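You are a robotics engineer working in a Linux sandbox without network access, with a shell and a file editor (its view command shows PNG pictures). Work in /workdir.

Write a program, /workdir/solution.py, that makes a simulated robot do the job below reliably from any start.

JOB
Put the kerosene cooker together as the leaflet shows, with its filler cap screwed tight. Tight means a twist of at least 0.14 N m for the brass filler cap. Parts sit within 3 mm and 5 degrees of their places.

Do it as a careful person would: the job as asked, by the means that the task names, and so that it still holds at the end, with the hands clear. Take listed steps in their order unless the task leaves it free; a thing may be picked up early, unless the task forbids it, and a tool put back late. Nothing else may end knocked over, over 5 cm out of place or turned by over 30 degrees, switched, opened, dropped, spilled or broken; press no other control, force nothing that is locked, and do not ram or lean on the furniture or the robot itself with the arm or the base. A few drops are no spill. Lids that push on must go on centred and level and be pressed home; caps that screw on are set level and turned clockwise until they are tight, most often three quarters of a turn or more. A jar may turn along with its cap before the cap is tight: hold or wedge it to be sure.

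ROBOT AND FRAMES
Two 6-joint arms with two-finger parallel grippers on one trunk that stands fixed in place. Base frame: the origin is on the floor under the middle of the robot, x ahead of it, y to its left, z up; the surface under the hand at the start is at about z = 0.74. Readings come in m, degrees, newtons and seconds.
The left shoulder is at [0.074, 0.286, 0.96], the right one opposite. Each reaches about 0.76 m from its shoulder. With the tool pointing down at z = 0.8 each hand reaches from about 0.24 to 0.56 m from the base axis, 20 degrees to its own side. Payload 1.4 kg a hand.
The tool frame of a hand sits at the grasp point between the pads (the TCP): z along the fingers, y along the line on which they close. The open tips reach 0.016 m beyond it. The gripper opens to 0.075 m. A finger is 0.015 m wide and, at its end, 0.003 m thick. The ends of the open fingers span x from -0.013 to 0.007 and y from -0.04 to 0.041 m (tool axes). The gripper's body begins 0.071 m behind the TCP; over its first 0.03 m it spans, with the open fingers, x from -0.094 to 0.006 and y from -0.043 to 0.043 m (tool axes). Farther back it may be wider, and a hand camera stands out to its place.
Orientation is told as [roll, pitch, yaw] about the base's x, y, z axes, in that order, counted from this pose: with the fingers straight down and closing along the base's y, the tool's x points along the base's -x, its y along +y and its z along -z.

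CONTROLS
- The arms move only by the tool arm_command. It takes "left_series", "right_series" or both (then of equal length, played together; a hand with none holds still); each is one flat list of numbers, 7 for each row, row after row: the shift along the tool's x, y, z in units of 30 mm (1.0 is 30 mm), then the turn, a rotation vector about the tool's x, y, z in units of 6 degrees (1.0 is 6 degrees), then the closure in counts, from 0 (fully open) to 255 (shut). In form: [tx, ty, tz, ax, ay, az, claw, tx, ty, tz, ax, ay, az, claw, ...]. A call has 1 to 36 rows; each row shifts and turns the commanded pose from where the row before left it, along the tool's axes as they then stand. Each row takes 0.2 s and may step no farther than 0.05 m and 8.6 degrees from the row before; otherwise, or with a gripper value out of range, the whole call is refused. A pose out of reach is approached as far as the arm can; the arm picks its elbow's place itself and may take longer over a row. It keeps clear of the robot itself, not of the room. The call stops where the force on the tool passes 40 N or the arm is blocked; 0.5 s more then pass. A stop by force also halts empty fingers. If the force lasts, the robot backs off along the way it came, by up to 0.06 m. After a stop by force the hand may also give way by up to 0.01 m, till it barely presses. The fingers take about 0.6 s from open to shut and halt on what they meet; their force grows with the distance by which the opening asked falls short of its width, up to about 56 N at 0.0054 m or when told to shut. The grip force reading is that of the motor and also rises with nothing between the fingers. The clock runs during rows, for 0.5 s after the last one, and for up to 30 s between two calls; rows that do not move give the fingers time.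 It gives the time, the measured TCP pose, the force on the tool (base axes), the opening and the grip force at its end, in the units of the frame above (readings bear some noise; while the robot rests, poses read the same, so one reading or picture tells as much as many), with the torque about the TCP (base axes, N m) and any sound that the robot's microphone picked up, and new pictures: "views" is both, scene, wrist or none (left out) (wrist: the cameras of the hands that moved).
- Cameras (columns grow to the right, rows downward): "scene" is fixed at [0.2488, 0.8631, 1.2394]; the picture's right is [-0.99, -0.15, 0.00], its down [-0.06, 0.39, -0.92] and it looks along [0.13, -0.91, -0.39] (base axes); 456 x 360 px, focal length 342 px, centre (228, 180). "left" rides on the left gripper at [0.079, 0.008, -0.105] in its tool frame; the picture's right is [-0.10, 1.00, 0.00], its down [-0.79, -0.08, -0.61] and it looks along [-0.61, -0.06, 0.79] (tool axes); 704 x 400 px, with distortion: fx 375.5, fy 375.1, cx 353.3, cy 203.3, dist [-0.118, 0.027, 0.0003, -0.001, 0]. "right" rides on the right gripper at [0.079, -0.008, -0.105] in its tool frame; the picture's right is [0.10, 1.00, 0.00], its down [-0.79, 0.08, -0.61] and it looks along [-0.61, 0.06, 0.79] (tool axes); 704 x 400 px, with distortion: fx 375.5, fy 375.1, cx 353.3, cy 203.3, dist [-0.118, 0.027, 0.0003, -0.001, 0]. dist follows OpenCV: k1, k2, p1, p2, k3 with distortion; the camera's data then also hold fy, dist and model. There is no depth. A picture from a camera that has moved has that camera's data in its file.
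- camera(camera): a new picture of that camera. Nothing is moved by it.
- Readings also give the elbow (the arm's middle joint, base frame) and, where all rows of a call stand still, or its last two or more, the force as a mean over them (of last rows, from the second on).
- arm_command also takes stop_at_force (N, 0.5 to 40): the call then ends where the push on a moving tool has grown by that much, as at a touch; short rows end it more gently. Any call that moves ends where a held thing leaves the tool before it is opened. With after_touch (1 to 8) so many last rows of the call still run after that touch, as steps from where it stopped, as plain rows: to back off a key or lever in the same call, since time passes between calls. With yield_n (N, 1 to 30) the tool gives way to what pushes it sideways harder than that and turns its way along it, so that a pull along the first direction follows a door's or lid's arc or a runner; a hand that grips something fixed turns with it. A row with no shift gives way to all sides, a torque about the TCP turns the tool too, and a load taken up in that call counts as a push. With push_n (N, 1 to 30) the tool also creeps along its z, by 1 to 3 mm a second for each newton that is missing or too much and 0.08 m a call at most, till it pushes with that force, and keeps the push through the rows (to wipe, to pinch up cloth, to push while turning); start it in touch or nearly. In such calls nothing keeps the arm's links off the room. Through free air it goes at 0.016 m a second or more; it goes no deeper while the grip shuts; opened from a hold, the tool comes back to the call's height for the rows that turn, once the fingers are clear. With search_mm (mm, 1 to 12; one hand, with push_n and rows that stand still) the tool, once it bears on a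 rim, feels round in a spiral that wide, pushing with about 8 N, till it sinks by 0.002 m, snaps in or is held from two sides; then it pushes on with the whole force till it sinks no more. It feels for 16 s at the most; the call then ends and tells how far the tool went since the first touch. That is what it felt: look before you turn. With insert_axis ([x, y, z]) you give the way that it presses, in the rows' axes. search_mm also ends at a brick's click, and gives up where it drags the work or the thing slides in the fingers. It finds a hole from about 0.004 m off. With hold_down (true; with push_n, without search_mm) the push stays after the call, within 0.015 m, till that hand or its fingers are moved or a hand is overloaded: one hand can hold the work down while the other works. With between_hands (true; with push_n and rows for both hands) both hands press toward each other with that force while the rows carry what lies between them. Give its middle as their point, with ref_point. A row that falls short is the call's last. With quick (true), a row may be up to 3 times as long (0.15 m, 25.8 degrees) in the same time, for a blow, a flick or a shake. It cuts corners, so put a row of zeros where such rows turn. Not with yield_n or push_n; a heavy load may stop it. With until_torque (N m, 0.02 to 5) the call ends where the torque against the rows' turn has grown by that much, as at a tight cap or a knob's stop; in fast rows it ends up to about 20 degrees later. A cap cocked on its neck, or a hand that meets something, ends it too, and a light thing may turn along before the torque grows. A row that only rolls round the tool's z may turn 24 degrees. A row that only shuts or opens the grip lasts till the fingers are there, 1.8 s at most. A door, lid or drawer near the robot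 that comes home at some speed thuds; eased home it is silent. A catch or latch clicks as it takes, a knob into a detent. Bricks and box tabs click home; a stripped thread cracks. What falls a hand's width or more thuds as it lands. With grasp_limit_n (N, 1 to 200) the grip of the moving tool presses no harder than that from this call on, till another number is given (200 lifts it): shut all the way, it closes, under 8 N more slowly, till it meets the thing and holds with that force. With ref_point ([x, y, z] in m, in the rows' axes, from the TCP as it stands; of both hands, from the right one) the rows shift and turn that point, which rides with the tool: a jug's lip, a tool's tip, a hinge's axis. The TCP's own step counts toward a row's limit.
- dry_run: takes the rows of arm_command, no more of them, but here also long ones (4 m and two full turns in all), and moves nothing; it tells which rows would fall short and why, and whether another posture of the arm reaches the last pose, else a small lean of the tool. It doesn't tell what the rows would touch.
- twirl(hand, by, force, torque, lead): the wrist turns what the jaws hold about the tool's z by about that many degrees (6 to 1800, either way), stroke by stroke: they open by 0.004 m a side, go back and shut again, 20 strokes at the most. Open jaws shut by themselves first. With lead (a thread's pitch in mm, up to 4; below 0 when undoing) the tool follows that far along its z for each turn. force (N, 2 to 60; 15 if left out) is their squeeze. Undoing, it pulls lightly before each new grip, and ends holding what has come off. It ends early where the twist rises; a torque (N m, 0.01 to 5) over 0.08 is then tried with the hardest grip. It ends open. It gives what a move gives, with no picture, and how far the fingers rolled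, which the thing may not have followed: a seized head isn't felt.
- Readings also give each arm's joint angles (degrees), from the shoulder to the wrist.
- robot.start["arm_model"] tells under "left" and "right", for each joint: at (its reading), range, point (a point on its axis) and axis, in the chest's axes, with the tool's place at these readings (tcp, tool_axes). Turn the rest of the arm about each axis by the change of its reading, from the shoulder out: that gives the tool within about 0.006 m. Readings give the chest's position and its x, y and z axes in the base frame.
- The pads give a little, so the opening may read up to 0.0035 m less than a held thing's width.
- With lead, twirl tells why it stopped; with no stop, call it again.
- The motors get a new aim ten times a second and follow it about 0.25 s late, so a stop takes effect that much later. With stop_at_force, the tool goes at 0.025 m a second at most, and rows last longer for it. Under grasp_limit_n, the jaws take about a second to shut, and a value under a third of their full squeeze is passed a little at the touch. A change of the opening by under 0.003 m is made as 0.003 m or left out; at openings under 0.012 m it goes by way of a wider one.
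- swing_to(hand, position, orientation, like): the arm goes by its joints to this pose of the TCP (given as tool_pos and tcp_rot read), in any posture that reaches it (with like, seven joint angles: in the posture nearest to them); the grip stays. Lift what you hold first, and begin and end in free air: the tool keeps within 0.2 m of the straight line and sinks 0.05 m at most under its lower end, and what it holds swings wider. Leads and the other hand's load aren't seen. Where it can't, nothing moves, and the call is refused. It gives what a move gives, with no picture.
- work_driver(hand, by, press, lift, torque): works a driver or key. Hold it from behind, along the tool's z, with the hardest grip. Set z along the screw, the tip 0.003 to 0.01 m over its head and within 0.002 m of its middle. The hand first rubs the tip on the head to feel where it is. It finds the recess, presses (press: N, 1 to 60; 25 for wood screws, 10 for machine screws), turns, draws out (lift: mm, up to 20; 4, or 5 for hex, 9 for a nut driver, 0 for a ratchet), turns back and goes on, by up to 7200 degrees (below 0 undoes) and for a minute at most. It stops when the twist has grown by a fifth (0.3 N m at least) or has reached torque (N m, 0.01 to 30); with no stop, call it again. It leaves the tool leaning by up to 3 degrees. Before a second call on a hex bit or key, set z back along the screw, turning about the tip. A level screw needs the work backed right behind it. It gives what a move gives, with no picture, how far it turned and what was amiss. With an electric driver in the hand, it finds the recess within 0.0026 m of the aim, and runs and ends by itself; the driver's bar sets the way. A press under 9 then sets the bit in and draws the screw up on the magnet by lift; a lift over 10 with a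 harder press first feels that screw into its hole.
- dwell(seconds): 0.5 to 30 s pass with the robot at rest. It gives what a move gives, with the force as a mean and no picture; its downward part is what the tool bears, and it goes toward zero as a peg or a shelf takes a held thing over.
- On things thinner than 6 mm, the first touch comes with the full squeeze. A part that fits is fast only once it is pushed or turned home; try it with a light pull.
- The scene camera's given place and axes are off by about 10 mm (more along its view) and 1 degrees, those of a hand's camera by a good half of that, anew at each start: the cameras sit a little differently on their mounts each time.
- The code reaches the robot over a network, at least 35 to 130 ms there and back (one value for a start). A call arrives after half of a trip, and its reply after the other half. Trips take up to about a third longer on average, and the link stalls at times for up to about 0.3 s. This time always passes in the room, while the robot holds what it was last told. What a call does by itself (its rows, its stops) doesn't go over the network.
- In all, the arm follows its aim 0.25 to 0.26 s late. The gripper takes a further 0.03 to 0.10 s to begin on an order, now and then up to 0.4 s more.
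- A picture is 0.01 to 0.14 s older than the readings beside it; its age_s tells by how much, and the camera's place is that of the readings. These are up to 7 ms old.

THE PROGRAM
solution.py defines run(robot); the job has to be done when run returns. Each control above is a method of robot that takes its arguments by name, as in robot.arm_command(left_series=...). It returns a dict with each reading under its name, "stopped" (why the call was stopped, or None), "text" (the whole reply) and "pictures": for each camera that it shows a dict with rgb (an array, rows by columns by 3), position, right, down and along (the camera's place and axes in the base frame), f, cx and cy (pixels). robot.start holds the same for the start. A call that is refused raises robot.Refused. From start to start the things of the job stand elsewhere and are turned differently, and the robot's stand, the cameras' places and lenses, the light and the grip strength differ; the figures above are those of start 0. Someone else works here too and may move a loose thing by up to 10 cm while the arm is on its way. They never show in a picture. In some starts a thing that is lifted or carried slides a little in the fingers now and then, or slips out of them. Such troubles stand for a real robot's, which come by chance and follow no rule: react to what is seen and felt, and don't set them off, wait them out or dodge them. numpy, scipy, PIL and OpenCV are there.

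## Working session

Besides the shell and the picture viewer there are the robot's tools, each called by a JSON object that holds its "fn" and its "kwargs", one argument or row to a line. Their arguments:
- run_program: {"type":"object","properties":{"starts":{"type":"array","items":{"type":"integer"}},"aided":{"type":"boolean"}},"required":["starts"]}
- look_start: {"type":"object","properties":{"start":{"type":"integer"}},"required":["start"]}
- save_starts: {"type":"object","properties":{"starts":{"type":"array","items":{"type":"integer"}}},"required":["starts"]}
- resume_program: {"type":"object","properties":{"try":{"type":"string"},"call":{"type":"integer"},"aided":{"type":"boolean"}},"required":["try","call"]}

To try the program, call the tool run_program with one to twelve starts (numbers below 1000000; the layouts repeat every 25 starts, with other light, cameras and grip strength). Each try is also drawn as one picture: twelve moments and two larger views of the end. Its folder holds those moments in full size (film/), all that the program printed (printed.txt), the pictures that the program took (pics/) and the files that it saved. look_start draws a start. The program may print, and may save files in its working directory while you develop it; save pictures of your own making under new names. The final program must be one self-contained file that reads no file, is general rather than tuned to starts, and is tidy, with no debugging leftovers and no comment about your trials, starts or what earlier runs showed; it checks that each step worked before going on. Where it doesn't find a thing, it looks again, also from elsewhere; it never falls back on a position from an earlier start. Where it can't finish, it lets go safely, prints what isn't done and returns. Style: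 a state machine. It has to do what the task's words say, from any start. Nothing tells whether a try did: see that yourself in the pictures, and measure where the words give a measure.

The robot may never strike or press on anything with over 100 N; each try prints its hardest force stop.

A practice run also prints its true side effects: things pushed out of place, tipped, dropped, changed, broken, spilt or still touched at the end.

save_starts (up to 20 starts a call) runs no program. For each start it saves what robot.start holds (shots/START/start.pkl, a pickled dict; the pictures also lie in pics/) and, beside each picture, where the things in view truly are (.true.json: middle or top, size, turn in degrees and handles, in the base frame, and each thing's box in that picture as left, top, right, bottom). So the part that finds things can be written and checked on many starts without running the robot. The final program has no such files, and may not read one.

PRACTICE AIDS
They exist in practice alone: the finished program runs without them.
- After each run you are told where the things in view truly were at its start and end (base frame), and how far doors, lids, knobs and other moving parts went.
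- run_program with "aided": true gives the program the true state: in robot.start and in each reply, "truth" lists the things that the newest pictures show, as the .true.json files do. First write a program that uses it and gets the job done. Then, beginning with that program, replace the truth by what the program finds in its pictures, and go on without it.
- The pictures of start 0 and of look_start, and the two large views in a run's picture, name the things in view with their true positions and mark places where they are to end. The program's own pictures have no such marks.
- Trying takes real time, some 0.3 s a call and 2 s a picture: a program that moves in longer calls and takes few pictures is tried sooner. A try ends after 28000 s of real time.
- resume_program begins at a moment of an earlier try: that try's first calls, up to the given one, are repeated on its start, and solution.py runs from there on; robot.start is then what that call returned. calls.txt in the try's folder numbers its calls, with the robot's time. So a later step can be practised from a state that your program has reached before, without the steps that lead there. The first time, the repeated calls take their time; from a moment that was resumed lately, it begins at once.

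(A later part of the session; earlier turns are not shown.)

```bash
cd /workdir && export OMP_NUM_THREADS=1 && cp -r src bak/src3 && cat src/a_geometry.py | sed -n 1,60p && cat src/b_shapes.py
```

```text
"""Assembles the kerosene cooker with two arms and their hand cameras.

Models of the parts are matched to the edges in each picture. One Kalman filter keeps the poses
of the parts together with the errors of the arms and of the camera mounts. Grasps, viewpoints
and paths are chosen against that model, and a state machine runs and checks the steps.
Lengths are in metres and angles in radians, except in the tables of sizes (mm, degrees).
"""
import functools
import itertools

import cv2
import numpy as np
from scipy.sparse.csgraph import dijkstra
from scipy.spatial.transform import Rotation

MM = 1e-3
DEG = np.pi / 180
UP = np.array([0.0, 0.0, 1.0])
SIDES = ("left", "right")


class Trouble(Exception):
    """A step did not work out; the message says how."""


# ---------------------------------------------------------------- geometry

def length(v):
    return np.linalg.norm(v, axis=-1)


def unit(v):
    return v / np.maximum(length(v), 1e-12)[..., None]


def skew(v):
    return np.array([[0, -v[2], v[1]], [v[2], 0, -v[0]], [-v[1], v[0], 0]])


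def turn(axis, angle):
    """Rotation about a unit axis; an array of angles gives a stack."""
    k, angle = skew(axis), np.asarray(angle, float)[..., None, None]
    return np.eye(3) + np.sin(angle) * k + (1 - np.cos(angle)) * (k @ k)


def rotation(vector):
    return turn(unit(np.asarray(vector, float)), length(vector))


def pose(rot=np.eye(3), at=(0, 0, 0)):
    rot, at = np.asarray(rot), np.asarray(at)
    out = np.zeros(np.broadcast_shapes(rot.shape[:-2], at.shape[:-1]) + (4, 4))
    out[..., :3, :3], out[..., :3, 3], out[..., 3, 3] = rot, at, 1
    return out


def shift(x=0.0, y=0.0, z=0.0):
    return pose(at=(x, y, z))


# ---------------------------------------------------------------- shapes of the parts

BOX_SIGNS = corners((-1, 1), (-1, 1), (-1, 1))


class Shape:
    """A part made of lathed profiles and boxes, standing on its origin with z as its axis.

    lathes: (x, y, [(radius, z), ...]), each profile counter-clockwise.
    boxes: (x, y, heading, length, width, bottom, top).
    bulk: tubes (x, y, inner radius, outer radius, bottom, top) that hold the lathes, for collisions.
    """

    def __init__(self, lathes=(), boxes=(), bulk=()):
        self.lathes = [(np.array([x, y, 0]) * MM, np.array(line) * MM) for x, y, line in lathes]
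        self.boxes = [(pose(turn(UP, heading * DEG), np.array([x, y, (low + high) / 2]) * MM),
                       np.array([long, wide, high - low]) * MM / 2)
                      for x, y, heading, long, wide, low, high in boxes]
        self.bulk = np.array(bulk, float).reshape(-1, 6) * MM
        self.balls = self._balls()
        low, high = self.balls[:, :3].min(0), self.balls[:, :3].max(0)
        self.middle = (low + high) / 2
        self.reach = (length(self.balls[:, :3] - self.middle) + self.balls[:, 3]).max()
        self.height = max([top for *_, top in self.bulk] + [f[2, 3] + h[2] for f, h in self.boxes])
        self.radius = (length(self.balls[:, :2]) + self.balls[:, 3]).max()
        self.round = not boxes and not any(at.any() for at, _ in self.lathes)
        self.leeway = 0.2 * MM / np.array([self.radius, self.radius, self.height])
        self.samples, self.sketched = int(40 + 300 * self.radius), {}

    def _balls(self):
        balls = []
        for x, y, _, radius, low, high in self.bulk:
            size = min(radius, (high - low) / 2, 7 * MM if radius < 10 * MM else 3 * MM)
            around = np.linspace(0, 2 * np.pi, int(2 * np.pi * (radius - size) / 0.013) + 2)[1:]
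            for z in np.linspace(low + size, high - size, int((high - low) / 0.014) + 2):
                balls += [(x + (radius - size) * np.cos(a), y + (radius - size) * np.sin(a), z, size)
                          for a in around]
        for frame, half in self.boxes:
            balls += [(*point, 0) for point in carry(frame, BOX_SIGNS * half)]
        return np.array(balls)

    def marks(self, frame, count=24):
        """A few points spread over the part at a pose."""
        return carry(frame, self.balls[np.linspace(0, len(self.balls) - 1, count).astype(int), :3])

    def flipped(self, frame):
        """The pose that fills the same place the other way up."""
        return frame @ pose(turn((1, 0, 0), np.pi), (0, 0, self.height))

    def distance(self, points):
        """Signed distance of points from the part's bulk."""
        gaps = [np.stack([abs(np.hypot(points[..., 0] - x, points[..., 1] - y) - mid) - (outer - mid),
                          abs(points[..., 2] - (low + high) / 2) - (high - low) / 2], -1)
                for x, y, inner, outer, low, high in self.bulk
                for mid in [(inner + outer) / 2 if inner else 0]]
        gaps += [abs(carry(inverse(frame), points)) - half for frame, half in self.boxes]
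        return np.min([length(np.maximum(gap, 0)) + np.minimum(gap.max(-1), 0) for gap in gaps], 0)

    def edges(self, eye, step):
        """Points and directions along the rims, creases and contours that face an eye."""
        found = [piece for at, line in self.lathes for piece in lathe_edges(at, line, eye, step)]
        found += [piece for frame, half in self.boxes for piece in box_edges(frame, half, eye, step)]
        return np.vstack([p for p, _ in found]), unit(np.vstack([t for _, t in found]))

    def first_hit(self, points, ways):
        """How far each ray goes till it meets the part, leaving out its first millimetre."""
        hits = [lathe_hit(line, points - at, ways) for at, line in self.lathes]
        for frame, half in self.boxes:
            local, along = carry(inverse(frame), points), ways @ frame[:3, :3] + 1e-12
            a, b = (-half - local) / along, (half - local) / along
            enter = np.maximum(np.minimum(a, b).max(1), MM)
            hits.append(np.where(enter < np.maximum(a, b).min(1), enter, np.inf))
        return np.min(hits, 0)

    def hides(self, points, eye):
        """Whether the part lies between each point and an eye."""
        return self.first_hit(points, unit(eye - points)) < length(eye - points)

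    def sketches(self, eyes):
        """For each eye, a fixed count of visible edge points with their directions."""
        away = eyes - self.middle
        keys = np.round(np.c_[5 * unit(away), 2.5 * np.log(length(away))]).astype(int)
        keys, which = np.unique(keys, axis=0, return_inverse=True)
        for key in {*map(tuple, keys)} - {*self.sketched}:
            eye = self.middle + unit(np.array(key[:3]) + 0.01) * np.exp(key[3] / 2.5)
            points, tangents = self.edges(eye, self.reach / 14)
            shown = np.nonzero(~self.hides(points, eye))[0]
            shown = shown[np.linspace(0, len(shown) - 1, self.samples).astype(int)]
            self.sketched[key] = np.c_[points[shown], tangents[shown]]
        found = np.array([self.sketched[tuple(key)] for key in keys])[which.ravel()]
        return found[..., :3], found[..., 3:]


def lathe_edges(at, line, eye, step):
    eye = eye - at
    bearing, run = np.arctan2(eye[1], eye[0]), np.diff(line, axis=0)
    normal = unit(np.c_[run[:, 1], -run[:, 0]])
    sway = normal[:, 0] * np.hypot(eye[0], eye[1])
    limit = normal[:, 0] * line[:-1, 0] - normal[:, 1] * (eye[2] - line[:-1, 1])
    for i, (radius, z) in enumerate(line):
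        if radius < 0.1 * MM:
            continue
        count = max(12, int(2 * np.pi * radius / step))
        around = (np.arange(count) + 0.5) * 2 * np.pi / count
        faces = [max(i - 1, 0), min(i, len(run) - 1)]
        front = sway[faces, None] * np.cos(around) > limit[faces, None]
        convex = np.linalg.det(run[faces]) > -1e-12
        around = bearing + around[front.any(0) if convex else front.all(0)]
        cos, sin, zero = np.cos(around), np.sin(around), np.zeros(len(around))
        yield at + np.c_[radius * cos, radius * sin, zero + z], np.c_[-sin, cos, zero]
    for i in np.nonzero((normal[:, 0] > 0.1) & (abs(limit) < sway))[0]:
        count = int(length(run[i]) / step + 0.5)
        radius, z = (line[i] + (np.arange(count)[:, None] + 0.5) / max(count, 1) * run[i]).T
        for around in bearing + np.array([-1, 1]) * np.arccos(limit[i] / sway[i]):
            cos, sin = np.cos(around), np.sin(around)
            yield (at + np.c_[radius * cos, radius * sin, z],
                   np.tile([run[i, 0] * cos, run[i, 0] * sin, run[i, 1]], (count, 1)))


def box_edges(frame, half, eye, step):
    eye = carry(inverse(frame), eye)
    for signs, axis in itertools.product(BOX_SIGNS, range(3)):
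        if signs[axis] < 0 and np.delete(signs * eye > half, axis).any():
            count = int(2 * half[axis] / step + 0.5)
            points = np.tile(signs * half, (count, 1))
            points[:, axis] += (np.arange(count) + 0.5) / max(count, 1) * 2 * half[axis]
            yield carry(frame, points), np.tile(frame[:3, axis], (count, 1))


def lathe_hit(line, points, ways):
    """How far rays go till they meet a lathed profile."""
    rise = np.where(abs(ways[:, 2]) < 1e-6, 1e-6, ways[:, 2])
    a = np.sum(ways[:, :2] ** 2, 1) + 1e-12
    b, c = np.sum(points[:, :2] * ways[:, :2], 1), np.sum(points[:, :2] ** 2, 1)
    ends = (np.array([[line[:, 1].min() - 1e-5], [line[:, 1].max() + 1e-5]]) - points[:, 2]) / rise
    first, last = np.maximum(ends.min(0), MM), ends.max(0)
    t = np.clip(-b / a, first, last)
    near = (first < last) & ((a * t + 2 * b) * t + c < line[:, 0].max() ** 2)
    hits = np.full(len(points), np.inf)
    if near.any():
        a, b, c, rise = a[near], b[near], c[near], rise[near]
        radius, (widen, climb) = line[:-1, :1], np.diff(line, axis=0).T[:, :, None]
        u, v = (line[:-1, 1:] - points[near, 2]) / rise, (climb + 1e-7) / rise
        qa, qb = a * v * v - widen**2 + 1e-20, (a * u + b) * v - radius * widen
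        root = qb * qb - qa * ((a * u + 2 * b) * u + c - radius**2)
        along = (np.multiply.outer((-1, 1), np.sqrt(np.maximum(root, 0))) - qb) / qa
        t = u + v * along
        hits[near] = np.where((root >= 0) & (along > 0) & (along < 1) & (t > MM), t, np.inf).min((0, 1))
    return hits


def ring(inner, outer, low, high):
    return [(inner, low), (outer, low), (outer, high), (inner, high), (inner, low)]


def tube(inner, outer, height):
    return Shape([(0, 0, ring(inner, outer, 0, height))], bulk=[(0, 0, inner, outer, 0, height)])


def circle(radius, first):
    """Four places round an axis, with their bearings."""
    return [(radius * np.cos(a * DEG), radius * np.sin(a * DEG), a) for a in first + np.arange(4) * 90]


SOCKETS = circle(78, 45)
NECK = (0, -76)
KNOB = [(6.9, 76), (5, 78), (0, 78)]
DRUM = (0, 0, [(0, 0), (90, 0), (95, 5), (95, 51), (91, 55), (42.9, 55), (42.9, 64.1), (40.7, 62),
               (40.7, 55), (0, 55)])
SHAPES = {
    "board": Shape(boxes=[(0, 0, 0, 860, 340, -12, 0), (345.5, 0, 90, 241, 32, 0, 16)]),
    "drum": Shape([DRUM], bulk=[(0, 0, 0, 95, 0, 55)]),
    "neck": Shape([(0, 0, [(9.4, 0), (9.4, 15), (0, 15)])], bulk=[(0, 0, 0, 9.4, 0, 15)]),
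    "tank": Shape(
        [DRUM, (*NECK, [(9.4, 55), (9.4, 70), (0, 70)])]
        + [(x, y, [(8.4, 55), (8.4, 71), (6.2, 71), (4.2, 69), (4.2, 55)]) for x, y, _ in SOCKETS],
        bulk=[(0, 0, 0, 95, 0, 55), (0, 0, 40.7, 43, 55, 64), (*NECK, 0, 9.4, 55, 70)]
        + [(x, y, 0, 8.4, 55, 71) for x, y, _ in SOCKETS]),
    "cap": Shape([(0, 0, [(9.8, 0), (13.5, 0), (13.5, 18.2), (12, 20), (0, 20)]),
                  (0, 0, [(0, 10), (9.8, 10), (9.8, 0)])],
                 bulk=[(0, 0, 0, 13.5, 0, 20)]),
    "burner": Shape(
        [(0, 0, [(0, 0), (39.8, 0), (39.8, 10), (0, 10)]),
         (0, 0, [(0, 41), (51.8, 41), (51.8, 44), (46.2, 44), (43.4, 51), (43.4, 44), (35.2, 44),
                 (32.6, 51), (32.6, 44), (20.5, 44), (20.5, 49), (17.5, 52), (6.9, 52)] + KNOB)],
        bulk=[(0, 0, 0, 39.8, 0, 40), (0, 0, 0, 52, 40, 44), (0, 0, 0, 44, 44, 52),
              (0, 0, 0, 6.9, 52, 78)]),
    "inner sleeve": Shape(
        [(0, 0, [(0, 0), (23.7, 0), (23.7, 58), (26.7, 58), (26.7, 61), (6.9, 61)] + KNOB)],
        bulk=[(0, 0, 0, 23.7, 0, 57), (0, 0, 0, 26.7, 57, 61), (0, 0, 0, 6.9, 61, 78)]),
    "outer sleeve": tube(36.2, 38.3, 74.2),
    "jacket": tube(47.6, 49.5, 90),
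    "leg": Shape([(0, 0, [(0, 0), (2.4, 0), (3.8, 1.5), (3.8, 14), (6.45, 14), (6.45, 133),
                          (3.8, 133), (3.8, 145.5), (2.4, 147), (0, 147)])],
                 bulk=[(0, 0, 0, 3.9, 0, 147), (0, 0, 0, 6.5, 14, 133)]),
    "support": Shape(
        [(0, 0, ring(60, 72, 0, 12.8))] + [(x, y, ring(4.7, 9.3, 0, 12.8)) for x, y, _ in SOCKETS],
        [(x, y, a, 39, 4.9, 13.2, 26) for x, y, a in circle(56.2, 0)],
        bulk=[(0, 0, 60, 72, 0, 13)] + [(x, y, 0, 9.3, 0, 13) for x, y, _ in SOCKETS]),
}
```

```bash
cd /workdir && cat src/d_world.py
```

```text
# ---------------------------------------------------------------- the estimate of the world

BOARD_TOP = 0.752
TABLE_TOP = 0.740
UNSEEN_TOP = 0.91
OFFSET, SAG, STAND, MOUNT, FLEX = (slice(6 * k, 6 * k + 6) for k in range(5))
FLEX_SPREAD = spread(0.5, 0.5, 0.5, 0.13, 0.13, 0.13)
ARM_MEAN = np.r_[np.zeros(6), np.array([0, 1.3, 0.5, 4.5, 4.5, 0]) * DEG,
                 spread(0, 0, 0, 0, -0.6, 0), np.zeros(12)]
ARM_SPREAD = np.r_[np.array([0.8, 1, 1.2, 3, 2.2, 2.2]) * DEG,
                   np.array([0.01, 0.8, 1.2, 2, 2.5, 1]) * DEG,
                   spread(12, 3, 3, 0.4, 0.5, 0.2), spread(5, 5, 5.5, 0.4, 0.4, 0.4), FLEX_SPREAD]
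SEEN, CLEAR = 0.3, 0.39
# Some edges of these parts hardly ever show, so their scores are scaled up.
SCORE_GAIN = {"burner": 1.2, "support": 1.2}


class Fingers:
    """The edges of a hand's fingers at some opening, as its own camera sees them."""

    middle = leeway = np.zeros(3)
    round = False

    def __init__(self, width):
        self.width = width

    def edges(self, eye, step):
        points, tangents = [], []
        for sign, line in itertools.product((1, -1), FINGER_EDGES):
            start, end = on_finger(line, sign, self.width)
            along = np.linspace(0.1, 0.9, int(length(end - start) / step) + 2)[:, None]
            points.append(start + along * (end - start))
            tangents.append(np.tile(unit(end - start), (len(along), 1)))
        return np.vstack(points), np.vstack(tangents)

    def hides(self, points, eye):
        return np.zeros(len(points), bool)


class Thing:
    """Something that the filter follows. It rides on its parent: None, a side or a thing.

    homes: the seats that it may be found in, each as a thing and a pose on that.
    """

    def __init__(self, kind, block):
        self.kind, self.block, self.shape = kind, block, SHAPES.get(kind)
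        self.parent = self.base = self.last_place = None
        self.missed, self.homes = 0, []


class World:
    """A Kalman filter over the errors of both arms and the poses of all things."""

    def __init__(self, start):
        self.state, self.cover = np.zeros(0), np.zeros((0, 0))
        self.chance = np.random.default_rng(0)
        self.joints, self.width, self.things = {}, {}, []
        self.arm = {side: self._grow(ARM_MEAN, ARM_SPREAD) for side in SIDES}
        self.fingers = {side: self._thing("fingers") for side in SIDES}
        self.lens = {side: Lens(start["pictures"][side]) for side in SIDES}
        self.mount = {side: inverse(read_pose(start, side)) @ camera_pose(start["pictures"][side])
                      for side in SIDES}
        self.note(start)
        for side in SIDES:
            self.put(self.fingers[side], self.tool(side), spread(0.4, 0.3, 0.4, 0.3, 0.3, 0.3), side)

    def _grow(self, mean, sigma):
        size = len(self.state)
        self.state, self.cover = np.r_[self.state, mean], np.pad(self.cover, (0, len(mean)))
        self.cover[size:, size:] = np.diag(sigma**2)
        return slice(size, len(self.state))

    def _thing(self, kind):
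        return Thing(kind, self._grow(np.zeros(6), np.ones(6)))

    def add(self, kind):
        self.things.append(self._thing(kind))
        return self.things[-1]

    def known(self):
        return [thing for thing in self.things
                if thing.base is not None and getattr(thing.parent, "base", 0) is not None]

    def held(self, side):
        return [thing for thing in self.things if thing.parent == side]

    def floor(self):
        """How high things may reach whose places are not known."""
        missing = [thing for thing in self.things if thing.base is None]
        if not self.things or any(thing.kind in ("tank", "board") for thing in missing):
            return UNSEEN_TOP
        return max([BOARD_TOP + max(t.shape.height, t.shape.radius) for t in missing], default=TABLE_TOP)

    def note(self, reply):
        """Takes in new readings."""
        for side in SIDES:
            joints = solve_joints(side, read_pose(reply, side))
            if np.isnan(joints).any():
                joints = np.delete(reply[side + "_joint angles"], 2) * DEG
                joints *= (-1, 1, 1, 1, 1, -1) if side == "left" else 1
            self.move(side, joints)
            self.width[side] = reply[side + "_width"]

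    def move(self, side, joints):
        """An arm that has moved flexes in a new way."""
        moved = abs(joints - self.joints.get(side, joints)).max()
        self.joints[side] = joints
        if moved > 0.1 * DEG:
            flex, kept = self.flex(side), np.exp(-0.03 - moved / 0.4)
            self.state[flex] *= kept
            self.cover[flex] *= kept
            self.cover[:, flex] *= kept
            self.cover[flex, flex] += (1 - kept**2) * FLEX_SPREAD**2

    def flex(self, side):
        return np.arange(len(self.state))[self.arm[side]][FLEX]

    def put(self, thing, frame, sigma, parent=None):
        """Starts a thing's estimate anew."""
        thing.parent, thing.base = parent, inverse(self.frame_of(parent)) @ frame
        self.state[thing.block] = self.cover[thing.block] = self.cover[:, thing.block] = 0
        self.doubt(thing, sigma)

    def doubt(self, thing, sigma):
        turns = not (thing.shape and thing.shape.round)
        self.cover[thing.block, thing.block] += np.diag(sigma**2 * (1, 1, 1, 1, 1, turns))

    def lose(self, thing):
        """Forgets a thing's pose, but for a hint of where to look first."""
        if thing.base is not None:
            thing.last_place = carry(self.frame_of(thing), thing.shape.middle)
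        thing.parent = thing.base = None

    # Where things are, and how that changes with the state.

    def tool(self, side, joints=None):
        """The true pose of the tool at these readings of the joints."""
        errors = self.state[self.arm[side]]
        joints = (self.joints[side] if joints is None else joints) + errors[OFFSET]
        joints = joints + errors[SAG] * levers(side, joints)
        return self._stand(side) @ chain(side, joints)[0] @ nudge(errors[FLEX])

    def _stand(self, side):
        shoulder = pose(at=SHOULDER[side])
        return shoulder @ nudge(self.state[self.arm[side]][STAND]) @ inverse(shoulder)

    def joints_for(self, side, tool):
        errors = self.state[self.arm[side]]
        joints = solve_joints(side, inverse(self._stand(side)) @ tool @ inverse(nudge(errors[FLEX])))
        return joints - errors[SAG] * levers(side, joints) - errors[OFFSET]

    def eye(self, side):
        """The camera in the tool's frame."""
        return self.mount[side] @ nudge(self.state[self.arm[side]][MOUNT])

    def camera(self, side, joints=None):
        return self.tool(side, joints) @ self.eye(side)

    def frame_of(self, what):
        if what is None:
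            return np.eye(4)
        if what in SIDES:
            return self.tool(what)
        return self.frame_of(what.parent) @ what.base @ nudge(self.state[what.block])

    def _motion(self, what):
        """Twists in the base frame for each entry of the state."""
        if isinstance(what, Thing):
            twists = self._motion(what.parent)
            twists[:, what.block] = adjoint(self.frame_of(what))
            return twists
        twists = np.zeros((6, len(self.state)))
        if what is not None:
            own = twists[:, self.arm[what]]
            joints = self.joints[what] + self.state[self.arm[what]][OFFSET]
            own[:, OFFSET] = jacobian(what, joints)
            own[:, SAG] = own[:, OFFSET] * levers(what, joints)
            own[:, STAND], own[:, FLEX] = adjoint(pose(at=SHOULDER[what])), adjoint(self.tool(what))
        return twists

    def _in_view(self, view, thing):
        """A thing's pose in a view, and its nudge for each entry of the state."""
        camera, frame = self.camera(view.side), self.frame_of(thing)
        eye = self._motion(view.side)
        eye[:, self.arm[view.side]][:, MOUNT] = adjoint(camera)
        return inverse(camera) @ frame, adjoint(inverse(frame)) @ (self._motion(thing) - eye)

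    def unsure(self, thing, other, point):
        """The standard deviation of a point of one thing, seen from another."""
        twists = self._motion(thing) - self._motion(other)
        slope = twists[:3] - skew(carry(self.frame_of(thing), point)) @ twists[3:]
        return np.sqrt(np.linalg.eigvalsh(slope @ self.cover @ slope.T)[-1])

    # Pictures.

    def cover_hand(self, sight, side, back, rim=4, width=None):
        width = self.width[side] if width is None else width
        pieces = [on_finger(piece, sign, width) for piece in FINGER_PIECES for sign in (1, -1)]
        sight.cover([carry(back, piece) for piece in pieces + [PALM]], rim)

    def cover_robot(self, view):
        other = SIDES[view.side == "left"]
        back = inverse(self.camera(view.side))
        balls = np.vstack([link_balls(chain(other, self.joints[other])[1]),
                           np.c_[carry(self.tool(other), HAND_BALLS[-7:, :3]), HAND_BALLS[-7:, 3]]])
        view.cover([carry(back, ball[:3]) + 0.8 * ball[3] * BOX_SIGNS for ball in balls], 2)
        self.cover_hand(view, other, back @ self.tool(other), 3)
        self.cover_hand(view, view.side, inverse(self.eye(view.side)))

    def outline(self, view, thing, frame=None):
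        back = inverse(self.camera(view.side, view.joints))
        frame = back @ (self.frame_of(thing) if frame is None else frame)
        others = [] if thing.kind == "fingers" else [
            (other.shape, back @ self.frame_of(other)) for other in self.known() if other is not thing]
        return view.outline(thing.shape, frame, [pair for pair in others
                                                 if may_hide(*pair, thing.shape, frame)])

    def _smear(self, view, outlines):
        """Pixels and directions of samples, and the main ways in which they may be off."""
        root = np.linalg.cholesky(self.cover + 1e-14 * np.eye(len(self.cover)))
        pixels, along, moves = [], [], []
        for thing, edges in outlines.items():
            frame, slope = self._in_view(view, thing)
            here, way = edges.drawn(view.lens, frame)
            steps = [view.lens.project(carry(frame @ nudge(1e-5 * e), edges.points)) for e in np.eye(6)]
            moves.append(np.moveaxis(np.array(steps) - here, 0, -1) / 1e-5 @ (slope @ root))
            pixels.append(here)
            along.append(way)
        pixels, along, moves = map(np.concatenate, (pixels, along, moves))
        across = along[:, :1] * moves[:, 1] - along[:, 1:] * moves[:, 0]
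        squares, ways = np.linalg.eigh(across.T @ across / len(across))
        ways, sizes = ways[:, :-7:-1], np.sqrt(abs(squares[:-7:-1]))
        return pixels, along, moves @ ways, root @ ways, sizes

    def _guesses(self, view, outlines):
        """Changes of the state that bring outlines roughly on to the picture's edges."""
        total = sum(map(len, outlines.values()))
        few = {thing: edges.thinned(max(16, 220 * len(edges) // total)) for thing, edges in outlines.items()}
        pixels, along, moves, steps, sizes = self._smear(view, few)
        if sizes[0] < 1.3:
            return [0]
        tried, grain = np.zeros((1, 6)), 1.25
        for blur, count, kept in ((4, 2500, 40), (2, 1600, 16), (2, 800, 3)):
            tried = np.repeat(tried, count // len(tried), 0)
            tried += self.chance.normal(size=tried.shape) * grain * (sizes > 0.5)
            placed = pixels + np.einsum("nij,kj->kni", moves, tried)
            score = view.support(placed, along, blur).mean(1) - 0.002 * np.sum(tried**2, 1)
            best, order = [], np.argsort(-score)
            while len(order) and len(best) < kept:
                best.append(tried[order[0]])
                order = order[length((tried[order] - best[-1]) * sizes) > blur]
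            tried, grain = np.array(best), np.minimum(blur / np.maximum(sizes, 1e-6), 0.7)
        return list(tried @ steps.T)

    def _refine(self, view, things, prior, reaches):
        """Iterated update from the present state; gives the new covariance."""
        for reach in reaches:
            if reach in (reaches[0], 3):
                outlines = {thing: self.outline(view, thing) for thing in things}
            matches = {thing: view.match(edges, self._in_view(view, thing)[0], reach)
                       for thing, edges in outlines.items() if len(edges)}
            for _ in range(2):
                weight, pull = np.zeros_like(self.cover), np.zeros_like(self.state)
                for thing, (planes, _, trust) in matches.items():
                    frame, slope = self._in_view(view, thing)
                    error, rate = misfit(planes, outlines[thing].points, frame)
                    blur = 0.4**2 + (0.25 * MM * view.lens.focal[0] / length(frame[:3, 3])) ** 2
                    trust = trust / (1 + (error / (0.3 * reach)) ** 2) / blur
                    trust *= min(0.5, 50 / len(trust))
                    # The model's width and height are a little unsure, and so say little of distance.
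                    sizes = rate[:, :3] * outlines[thing].points * thing.shape.leeway
                    sizes = np.c_[sizes[:, :2].sum(1), sizes[:, 2]]
                    weighted = rate.T * trust
                    weighted -= weighted @ sizes @ np.linalg.solve(
                        np.eye(2) + sizes.T * trust @ sizes, sizes.T * trust)
                    weight += slope.T @ (weighted @ rate) @ slope
                    pull += slope.T @ (weighted @ error)
                cover = np.linalg.solve(np.eye(len(pull)) + self.cover @ weight, self.cover)
                self.state = prior + cover @ (weight @ (self.state - prior) - pull)
        return (cover + cover.T) / 2, outlines

    def _fit(self, view, outlines):
        """Updates the estimate with a group of things; gives each one's score."""
        prior, results = self.state.copy(), []
        for guess in self._guesses(view, outlines):
            self.state = prior + guess
            cover, fitted = self._refine(view, list(outlines), prior, (5, 3, 2))
            marks = {thing: view.support(*edges.drawn(view.lens, self._in_view(view, thing)[0]), 1)
                     for thing, edges in fitted.items()}
            scores = {thing: SCORE_GAIN.get(thing.kind, 1) * mark.sum()
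                      / max(len(mark), 0.7 * len(outlines[thing])) for thing, mark in marks.items()}
            change = self.state - prior
            surprise = change @ np.linalg.solve(self.cover + 1e-14 * np.eye(len(prior)), change)
            merit = np.average(list(scores.values()), weights=list(map(len, outlines.values())))
            results.append((merit - 0.002 * surprise, self.state, cover, scores, surprise))
        _, state, cover, scores, surprise = max(results, key=lambda result: result[0])
        good = {thing: edges for thing, edges in outlines.items() if scores[thing] >= SEEN}
        self.state = prior
        if len(good) == len(outlines) and surprise < 60:
            self.state, self.cover = state, cover
            return scores
        scores = dict.fromkeys(scores, 0.0) | {t: s for t, s in scores.items() if s < SEEN}
        if len(good) == len(outlines) > 1:
            for thing in sorted(good, key=lambda thing: -len(good[thing])):
                scores |= self._fit(view, {thing: good[thing]})
        elif 0 < len(good) < len(outlines):
            scores |= self._fit(view, good)
        return scores

    def fit_fingers(self, view):
        """Finds where the camera sits on its hand, from the open fingers in a bare view."""
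        fingers = self.fingers[view.side]
        fingers.shape = Fingers(self.width[view.side])
        return self._fit(view, {fingers: self.outline(view, fingers)})[fingers] >= SEEN

    def observe(self, view, things=None):
        """Updates the estimate from a view, which gets a score for each thing that should show."""
        before = self.state.copy(), self.cover.copy()
        scores = self._observe(view, self.known() if things is None else list(things))
        fixed = [thing for thing in scores if thing.kind in ("tank", "board")]
        if fixed and max(scores[thing] for thing in fixed) < 0.4:
            first = self.state, self.cover
            self.state, self.cover = before
            flex = self.flex(view.side)
            self.cover[flex, flex] += (5 * FLEX_SPREAD) ** 2
            again = self._observe(view, list(scores))
            if sum(again.values()) > 1.2 * sum(scores.values()):
                scores = again
            else:
                self.state, self.cover = first
        for thing in self.known():
            thing.base = thing.base @ nudge(self.state[thing.block])
            self.state[thing.block] = 0
        view.camera = self.camera(view.side)
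        view.scores |= scores

    def follow(self, view, thing):
        """Tries farther afield for a thing that doesn't show; only a clear match counts there."""
        first = view.scores.get(thing, SEEN)
        for sigma in (spread(3, 3, 3, 3, 3, 3), spread(7, 7, 7, 8, 8, 8)) if first < SEEN else ():
            before, bases = (self.state.copy(), self.cover.copy()), [other.base for other in self.things]
            self.doubt(thing, sigma)
            self.observe(view, [thing])
            if view.scores[thing] >= CLEAR:
                return
            (self.state, self.cover), view.scores[thing] = before, first
            for other, base in zip(self.things, bases):
                other.base = base
            view.camera = self.camera(view.side)

    def recall(self, views):
        """Updates the estimate from earlier views of things that have not moved since."""
        now = dict(self.joints)
        for view in views:
            self.move(view.side, view.joints)
            self.observe(view)
        for side in SIDES:
            self.move(side, now[side])

    def _observe(self, view, waiting):
        """Fits things in groups, those first whose place in the picture is best known."""
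        scores = {}
        while True:
            outlines = {thing: self.outline(view, thing) for thing in waiting}
            outlines = {thing: edges for thing, edges in outlines.items() if len(edges) >= 14}
            if not outlines:
                return scores
            smear = {thing: self._smear(view, {thing: edges.thinned(24)})[-1][0]
                     for thing, edges in outlines.items()}
            limit = max(1.5, 1.4 * min(smear.values()))
            scores |= self._fit(view, {t: edges for t, edges in outlines.items() if smear[t] <= limit})
            waiting = [thing for thing in outlines if thing not in scores]


def read_pose(reply, side):
    rot = Rotation.from_euler("xyz", reply[side + "_tcp_rot"], degrees=True).as_matrix()
    return pose(rot @ DOWN, reply[side + "_tool_pos"])


def may_hide(shape, frame, other, other_frame):
    """Whether one shape might stand before another; both poses are in a camera's frame."""
    a, b = carry(frame, shape.middle), carry(other_frame, other.middle)
    sizes = np.array([shape.reach / length(a), other.reach / length(b)])
    return (length(a) - shape.reach < length(b) + other.reach
            and (sizes.max() >= 1 or angle_between(a, b) < np.arcsin(sizes).sum()))
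```

```bash
cd /workdir && cat src/g_search.py; sed -n 60,225p src/a_geometry.py
```

```text
# ---------------------------------------------------------------- finding things

# Hue and its tolerance (degrees), and the ranges of saturation and of brightness.
TEAL, BRASS = (186, 24, 0.3, 1, 0.08, 1), (42, 9, 0.45, 1, 0.1, 1)
DARK, GREY = (0, 180, 0, 0.35, 0, 0.4), (0, 180, 0, 0.35, 0, 1)
TINTS = {"drum": TEAL, "tank": TEAL, "neck": BRASS, "cap": BRASS, "inner sleeve": DARK,
         "support": DARK, "burner": GREY, "leg": GREY, "board": (0, 180, 0, 0.3, 0.3, 1),
         "jacket": (-2, 12, 0.5, 1, 0.08, 1), "outer sleeve": (32, 12, 0.3, 1, 0, 0.7)}
WORK_AREA = np.array([(0.17, -0.66), (0.72, 0.66)])
CELL = 2 * MM
ON_LEVEL, ASKEW = spread(3, 3, 0.3, 0.2, 0.2, 3), spread(3, 3, 3, 4, 4, 4)
IN_SEAT = spread(1.2, 1.2, 1.2, 1, 1, 1)


def tinted(view, kind):
    """How nearly each pixel, or one beside it, has the colour of a kind of thing."""
    hue, within, pale, rich, dark, bright = TINTS[kind]
    h, s, v = np.moveaxis(cv2.cvtColor(view.colour / 255, cv2.COLOR_RGB2HSV), -1, 0)
    beyond = np.max([abs((h - hue + 180) % 360 - 180) / within - 1, (pale - s) / 0.2, (s - rich) / 0.2,
                     (dark - v) / 0.1, (v - bright) / 0.2], 0)
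    return cv2.dilate(cv2.blur(np.clip(1 - 2 * beyond, 0, 1), (3, 3)), np.ones((5, 5)))


def tilt_of(frame):
    return np.arccos(np.clip(frame[..., 2, 2], -1, 1))


def grid(low, high, step):
    return np.dstack(np.meshgrid(*(np.arange(a, b, step) for a, b in zip(low, high)))).reshape(-1, 2)


class Relief:
    """The height of the table and of the things on it."""

    def __init__(self, world, skip=()):
        self.spots = grid(*WORK_AREA, CELL)
        self.heights = np.full(len(self.spots), TABLE_TOP)
        self.size = np.round((self.spots[-1] - self.spots[0]) / CELL).astype(int) + 1
        for thing in world.known():
            if thing not in skip:
                self.add(thing.shape, world.frame_of(thing))

    def add(self, shape, frame):
        near = length(self.spots - carry(frame, shape.middle)[:2]) < shape.reach
        above = carry(inverse(frame), np.c_[self.spots[near], np.full(near.sum(), 1.2)])
        drop = shape.first_hit(above, np.tile(-frame[2, :3], (len(above), 1)))
        self.heights[near] = np.maximum(self.heights[near], 1.2 - drop)

    def at(self, points):
        cell = np.clip(np.round((points[..., :2] - self.spots[0]) / CELL).astype(int), 0, self.size - 1)
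        return self.heights[cell[..., 1] * self.size[0] + cell[..., 0]]

    def lower(self, shape, frames):
        """The poses, let down till the part touches."""
        balls = shape.balls[:: len(shape.balls) // 80 + 1]
        points = carry(frames, balls[:, :3])
        frames = frames.copy()
        frames[..., 2, 3] -= (points[..., 2] - balls[:, 3] - self.at(points)).min(-1)
        return frames


class Search:
    """Looks for things in several views at once, past those that are known."""

    def __init__(self, world, views):
        self.world, self.views, self.chance = world, views, world.chance
        self.relief = Relief(world)
        self.depths = [view.depth.copy() for view in views]
        self.tints, self.tint_kind = [], None
        for thing in world.known():
            if thing.kind != "board":
                self.screen(thing.shape, world.frame_of(thing))

    def place(self, thing, frame, parent=None):
        """Enters a thing that was found into the estimate; with a parent, it sits in a seat on that."""
        ground = self.relief.at(carry(frame, thing.shape.balls[:, :3]))
        level = parent is None and np.sin(tilt_of(frame)) < 0.04 and np.ptp(ground) < MM
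        if level:
            frame = pose(swing(frame[:3, 2], UP * np.sign(frame[2, 2])) @ frame[:3, :3], frame[:3, 3])
            frame = self.relief.lower(thing.shape, frame)
        self.world.put(thing, frame, ON_LEVEL if level else IN_SEAT if parent else ASKEW, parent)
        thing.missed = 0
        self.relief.add(thing.shape, frame)
        self.screen(thing.shape, frame)

    def screen(self, shape, frame):
        """Marks what a thing hides in each view."""
        for view, depth in zip(self.views, self.depths):
            back, rays = inverse(frame) @ view.camera, view.lens.coarse_rays
            ways = unit(rays) @ back[:3, :3].T
            near = length(np.cross(shape.middle - back[:3, 3], ways)) < shape.reach
            far = np.full(len(rays), 9, np.float32)
            far[near] = shape.first_hit(np.tile(back[:3, 3], (near.sum(), 1)), ways[near]) / length(rays[near])
            far = cv2.erode(far.reshape(len(depth) // 2, -1), np.ones((3, 3)))
            np.minimum(depth, far.repeat(2, 0).repeat(2, 1), out=depth)

    def rate(self, kind, frames, blur):
        """How well the views bear out a thing at each pose; by colour alone without a blur."""
        total, count = self.evidence(kind, frames, blur)
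        return total.sum(0) / (count.sum(0) + 0.35)

    def witnesses(self, kind, frame, least):
        """How many views, each by itself, give a pose some score."""
        total, count = self.evidence(kind, frame[None], 2)
        return np.sum(total > least * (count + 0.1))

    def evidence(self, kind, frames, blur):
        """For each view and pose, how much of the thing is borne out and how much should show."""
        shape = SHAPES[kind]
        if kind != self.tint_kind:
            self.tints, self.tint_kind = [tinted(view, kind) for view in self.views], kind
        totals, counts = np.zeros((2, len(self.views), len(frames)))
        for view, depth, tint, total, count in zip(self.views, self.depths, self.tints, totals, counts):
            local = inverse(view.camera) @ frames
            middle = carry(local, shape.middle)
            near = np.nonzero((middle[:, 2] > 0.08 - shape.reach) & (
                abs(middle[:, :2]) < (1.15, 0.62) * middle[:, 2:] + 1.5 * shape.reach).all(1))[0]
            for part in np.array_split(near, len(near) // 2000 + 1) if len(near) else ():
                points, tangents = shape.sketches(inverse(local[part])[:, :3, 3])
                seen = carry(local[part], points)
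                pixels = view.lens.project(seen)
                row, column, inside = view.place(pixels)
                shown = inside & (seen[..., 2] > 0.05) & (seen[..., 2] < depth[row, column])
                marks = tint[row, column]
                if blur:
                    along = view.lens.project(carry(local[part], points + 1e-4 * tangents)) - pixels
                    marks = marks * (view.support(pixels, along, blur) + 0.1) - 0.1
                weight = np.minimum(0.35 / length(middle[part]), 1) ** 2
                total[part] += weight * (marks * shown).mean(1)
                count[part] += weight * shown.mean(1)
        return totals, counts

    def strew(self, kind, spots, tilt=0.0):
        """Poses at rest over spots, with a tilt and any heading."""
        shape = SHAPES[kind]
        rot = turn(UP, self.chance.uniform(-np.pi, np.pi, len(spots))) @ turn((1, 0, 0), tilt)
        return self.relief.lower(shape, pose(rot, np.c_[spots, np.zeros(len(spots))] - rot @ shape.middle))

    def improve(self, kind, frames, tilting=True):
        """The best pose, and its score, from ever finer trials round the best of some poses."""
        shape = SHAPES[kind]
        for blur, kept, step in ((4, 30, 5 * MM), (4, 14, 4 * MM), (2, 7, 2 * MM), (2, 3, MM), (2, 1, 0)):
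            perched = np.clip(carry(frames, shape.middle)[:, 2] - shape.reach - BOARD_TOP, 0, 0.1)
            scores = self.rate(kind, frames, blur) - 0.02 * (abs(np.sin(2 * tilt_of(frames))) > 0.01) - perched
            marks, order, best = carry(frames, shape.middle + np.eye(3) * shape.reach), np.argsort(-scores), []
            while len(order) and len(best) < kept:
                best.append(order[0])
                order = order[length(marks[order] - marks[order[0]]).max(1) > 2 * step]
            frames = np.repeat(frames[best], 900 // len(best), 0)
            moves = self.chance.normal(size=(len(frames), 5)) * step * self.chance.random((len(frames), 1)) * 2
            moves[:: 900 // len(best)] = 0
            moves[:, 3:] *= tilting * (self.chance.random((len(frames), 1)) < 0.5)
            rot = Rotation.from_rotvec(moves[:, [3, 4, 2]] / shape.reach).as_matrix() @ frames[:, :3, :3]
            middle = carry(frames, shape.middle) + moves[:, :3] * (1, 1, 0)
            frames = pose(rot, middle - rot @ shape.middle)
            frames = frames if kind == "board" else self.relief.lower(shape, frames)
        return scores[best[0]], frames[0]

    def find(self, kind, tilts=(0,), around=None):
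        """The best pose of a part at rest, anywhere or round a place, and its score."""
        spots = grid(*WORK_AREA, 7 * MM) if around is None else grid(around[:2] - 0.15, around[:2] + 0.15, 4 * MM)
        trials = [self.strew(kind, np.tile(spots, (4 if np.sin(tilt) > 0.1 else 1, 1)), tilt) for tilt in tilts]
        return max((self.improve(kind, frames) for frames in trials), key=lambda found: found[0])

    def unseen(self, around=None):
        """Points in the likeliest patch that the views have shown least."""
        spots = grid(*WORK_AREA, 0.02)
        spots = np.c_[spots, self.relief.at(spots) + 0.01]
        seen = sum((view.shows(local, 12, depth) * np.minimum(0.35 / length(local), 1) ** 2
                    for view, depth in zip(self.views, self.depths)
                    for local in [carry(inverse(view.camera), spots)]), np.zeros(len(spots)))
        likely = 0.15 + (spots[:, 2] > BOARD_TOP)
        if around is not None:
            likely = likely + 30 * np.exp(-(length(spots[:, :2] - around[:2]) / 0.12) ** 2)
        likely = likely * np.exp(-4 * seen)
        patches = np.exp(-(length(spots[:, None] - spots) / 0.11) ** 2) * likely
        patch = patches[patches.sum(1).argmax()]
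        return self.chance.choice(spots, 30, p=patch / patch.sum())

    def find_drum(self):
        """The tank by its colour, which asks little of the cameras' poses."""
        spots = grid(*WORK_AREA, 10 * MM)
        frames = pose(at=np.c_[spots, np.full(len(spots), BOARD_TOP)])
        scores = self.rate("drum", frames, None)
        return scores.max(), frames[scores.argmax()]

    def find_neck(self, drum):
        """The tank's pose, turned so that its neck is where it shows."""
        frames = drum @ spin(np.arange(360) * DEG)
        scores = self.rate("neck", frames @ shift(*np.multiply(NECK + (55,), MM)), 4)
        return scores.max(), frames[scores.argmax()]

    def find_board(self):
        """The board lies along the table, with its rack at either end."""
        place = self.chance.uniform((0.3, -0.25, BOARD_TOP), (0.58, 0.25, BOARD_TOP), (12000, 3))
        yaw = self.chance.choice((-90, 90), len(place)) + self.chance.normal(0, 4, len(place))
        frames = pose(turn(UP, yaw * DEG), place)
        best = frames[np.argsort(-self.rate("board", frames, 4))[:6]]
        slides = pose(at=np.outer(np.arange(-0.3, 0.3, 0.005), (1, 0, 0)))
        frames = (best[:, None, None] @ slides[:, None] @ spin(np.array([0, np.pi]))).reshape(-1, 4, 4)
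        return self.improve("board", frames, tilting=False)

def spin(angle):
    return pose(turn(UP, angle))


def inverse(frame):
    rot = np.swapaxes(frame[..., :3, :3], -1, -2)
    return pose(rot, -(rot @ frame[..., :3, 3:])[..., 0])


def carry(frame, points):
    """Points (or one point) of a frame, told in its parent."""
    points = np.asarray(points, float)
    at = frame[..., :3, 3] if points.ndim == 1 else frame[..., None, :3, 3]
    return points @ np.swapaxes(frame[..., :3, :3], -1, -2) + at


def nudge(twist):
    """The pose for a shift and a rotation vector."""
    return pose(rotation(twist[3:]), twist[:3])


def twist_of(frame):
    return np.r_[frame[:3, 3], Rotation.from_matrix(frame[:3, :3]).as_rotvec()]


def adjoint(frame):
    """Takes a twist from a frame to its parent."""
    rot = frame[:3, :3]
    return np.block([[rot, skew(frame[:3, 3]) @ rot], [np.zeros((3, 3)), rot]])


def angle_between(a, b):
    return np.arctan2(length(np.cross(a, b)), np.sum(a * b, axis=-1))


def swing(a, b):
    """The least rotation that takes direction a to direction b."""
    return turn(unit(np.cross(a, b)), angle_between(a, b))


def spread(x, y, z, roll, pitch, yaw):
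    """Standard deviations of a pose from mm and degrees."""
    return np.array([x * MM, y * MM, z * MM, roll * DEG, pitch * DEG, yaw * DEG])


# ---------------------------------------------------------------- the robot's build

DOWN = np.diag([-1.0, 1.0, -1.0])
SHOULDER = {"left": np.array([0.06, 0.3, 0.96]), "right": np.array([0.06, -0.3, 0.96])}
JOINT_AXES = np.array([(0, 0, 1), (0, 1, 0), (0, 1, 0), (0, 1, 0), (-1, 0, 0), (0, 0, -1)], float)
JOINT_POINTS = np.array([(0, 0, 0), (20, 0, 0), (20, 0, 264), (265, 0, 324), (265, 0, 250),
                         (265, 0, 250)]) * MM
JOINT_ZERO = np.array([0, 0, 90, 90, 90, 0]) * DEG
JOINT_LOW = np.array([-110, -60, 28, -85, 6, -115]) * DEG
JOINT_HIGH = np.array([110, 115, 170, 85, 174, 115]) * DEG
WRIST_TO_TCP = np.array([44, 0, 166.3]) * MM
CAMERA_AT = np.array([79, 0, -105]) * MM
OPEN = 75 * MM


def chain(side, q):
    """Tool pose, joint places and joint axes for joint angles, or for a stack of them."""
    rot = np.broadcast_to(np.eye(3), q.shape[:-1] + (3, 3))
    origin, places, axes = SHOULDER[side], [], []
    for j, (axis, point) in enumerate(zip(JOINT_AXES, JOINT_POINTS)):
        places.append(origin + rot @ point)
        axes.append(rot @ axis)
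        rot = rot @ turn(axis, q[..., j] - JOINT_ZERO[j])
        origin = places[-1] - rot @ point
    rot = rot @ DOWN
    return pose(rot, places[-1] + rot @ WRIST_TO_TCP), np.stack(places, -2), np.stack(axes, -2)


def solve_joints(side, tool):
    """Joint angles for tool poses; NaN where the arm is too short."""
    wrist = carry(tool, -WRIST_TO_TCP) - SHOULDER[side]
    heading = np.arctan2(wrist[..., 1], wrist[..., 0])
    rot = turn(UP, -heading) @ tool[..., :3, :3]
    pitch = np.arctan2(rot[..., 0, 2], -rot[..., 2, 2])
    out = length(wrist[..., :2]) - 0.02 - 0.074 * np.sin(pitch)
    high = wrist[..., 2] + 0.074 * np.cos(pitch)
    upper, fore, span = 0.264, np.hypot(0.245, 0.06), np.hypot(out, high)
    span = np.where((span < upper + fore) & (span > 0.05), span, np.nan)
    lift = np.arctan2(out, high) - np.arccos((upper**2 + span**2 - fore**2) / (2 * upper * span))
    bend = np.arccos((span**2 - upper**2 - fore**2) / (2 * upper * fore)) + np.arctan2(0.06, 0.245)
    ahead = np.cos(pitch)[..., None] * rot[..., 0, :] + np.sin(pitch)[..., None] * rot[..., 2, :]
    return np.stack([heading, lift, bend, np.pi - pitch - lift - bend,
                     np.arccos(np.clip(rot[..., 1, 2], -1, 1)),
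                     np.arctan2(ahead[..., 1], -ahead[..., 0])], -1)


def jacobian(side, q):
    """Twists of the tool about the base's origin, one column for each joint."""
    _, places, axes = chain(side, q)
    return np.c_[np.cross(places, axes), axes].T


def levers(side, q):
    """Lever of the hand's weight about each joint."""
    tool, places, axes = chain(side, q)
    weight = carry(tool, (-0.04, 0, -0.13))[..., None, :]
    return np.sum(np.cross(weight - places, -UP) * axes, -1)


def leaning(heading, pitch, roll=0.0):
    """Tool orientation: fingers down, leant forward by pitch toward a heading."""
    return turn(UP, heading) @ turn((1, 0, 0), roll) @ turn((0, -1, 0), pitch) @ DOWN


def corners(x, y, z):
    return np.array(list(itertools.product(x, y, z)), float)


# A finger in the tool frame, with y counted outward from its pad.
FINGER_PIECES = [np.array(piece, float) * MM for piece in (
    [(6, -1, 16.5), (6, 2.7, 16.5), (2, -1, 17), (-8, -1, 13.5), (-8, 2.5, 13.5), (6, 7.6, -12),
     (6, 0.5, -12), (-30, 7.6, -12), (-30, 0.5, -12)],
    [(6, 7.6, -12), (6, 0.5, -12), (-30, 7.6, -12), (-30, 0.5, -12), (7, 21, -45), (7, 24, -62),
     (6, 2, -62), (-49, 1, -30), (-49, 15, -30), (-60, 2, -62), (-60, 24, -62)],
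    [(-49, 1, -30), (-49, 15, -30), (-85, 2, -49), (-85, 22, -49), (-94, 2, -66), (-94, 24, -66),
     (-60, 2, -62), (-60, 24, -62)])]
FINGER_EDGES = np.array([[(5.9, 2.6, 16.5), (6.1, 7.6, -12.1)],
                         [(6.1, 7.6, -12.1), (7.1, 20.4, -45.4)],
                         [(5.9, -0.7, 13.4), (6.2, 2.8, -47.7)],
                         [(-7.6, -0.2, 13.4), (-36.9, 1.0, -20.9)],
                         [(5.9, -0.7, 13.4), (-7.6, -0.2, 13.4)]]) * MM
PALM = corners((-94, 7), (-55, 55), (-95, -62)) * MM


def on_finger(points, sign, width):
    return (points + (0, width / 2, 0)) * (1, sign, 1)


def finger_balls():
    """Balls (x, y, z, radius) that fill one finger."""
    balls = []
    for z in (14, 10, 5, 0, -6, -13, -21, -30, -40, -52):
        half = np.interp(-z, (-16, 12, 45, 62), (1.4, 3.8, 10.5, 12))
        back = np.interp(-z, (-16, -13, 30, 49, 55), (-2, -8, -49, -85, -94))
        count = int((6 - back) / (half + 4)) + 2
        balls += [(x, half, z, half) for x in np.linspace(back + half, 6.5 - half, count)]
    return np.array(balls) * MM


FINGER_BALLS = finger_balls()
HAND_BALLS = np.array(
    [(x, y, -80, 20) for x in (-78, -55, -32, -10) for y in (-36, -12, 12, 36)]
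    + [(-44, 0, z, 36) for z in (-115, -145, -175)]
    + [(85, 0, -113, 33), (55, 0, -125, 12), (30, 0, -130, 12), (5, 0, -135, 12)]) * MM


def hand_balls(width):
    fingers = [np.c_[on_finger(FINGER_BALLS[:, :3], sign, width), FINGER_BALLS[:, 3]]
               for sign in (1, -1)]
    return np.vstack(fingers + [HAND_BALLS])


def link_balls(places):
    """Balls along the upper arm, the forearm and the wrist."""
    centres = [places[..., j, :] + t * (places[..., j + 1, :] - places[..., j, :])
               for j, count in ((1, 4), (2, 6), (3, 2)) for t in np.arange(1, count + 1) / count]
    centres = np.stack(centres, -2)
    return np.concatenate([centres, np.full(centres.shape[:-1] + (1,), 0.045)], -1)
```

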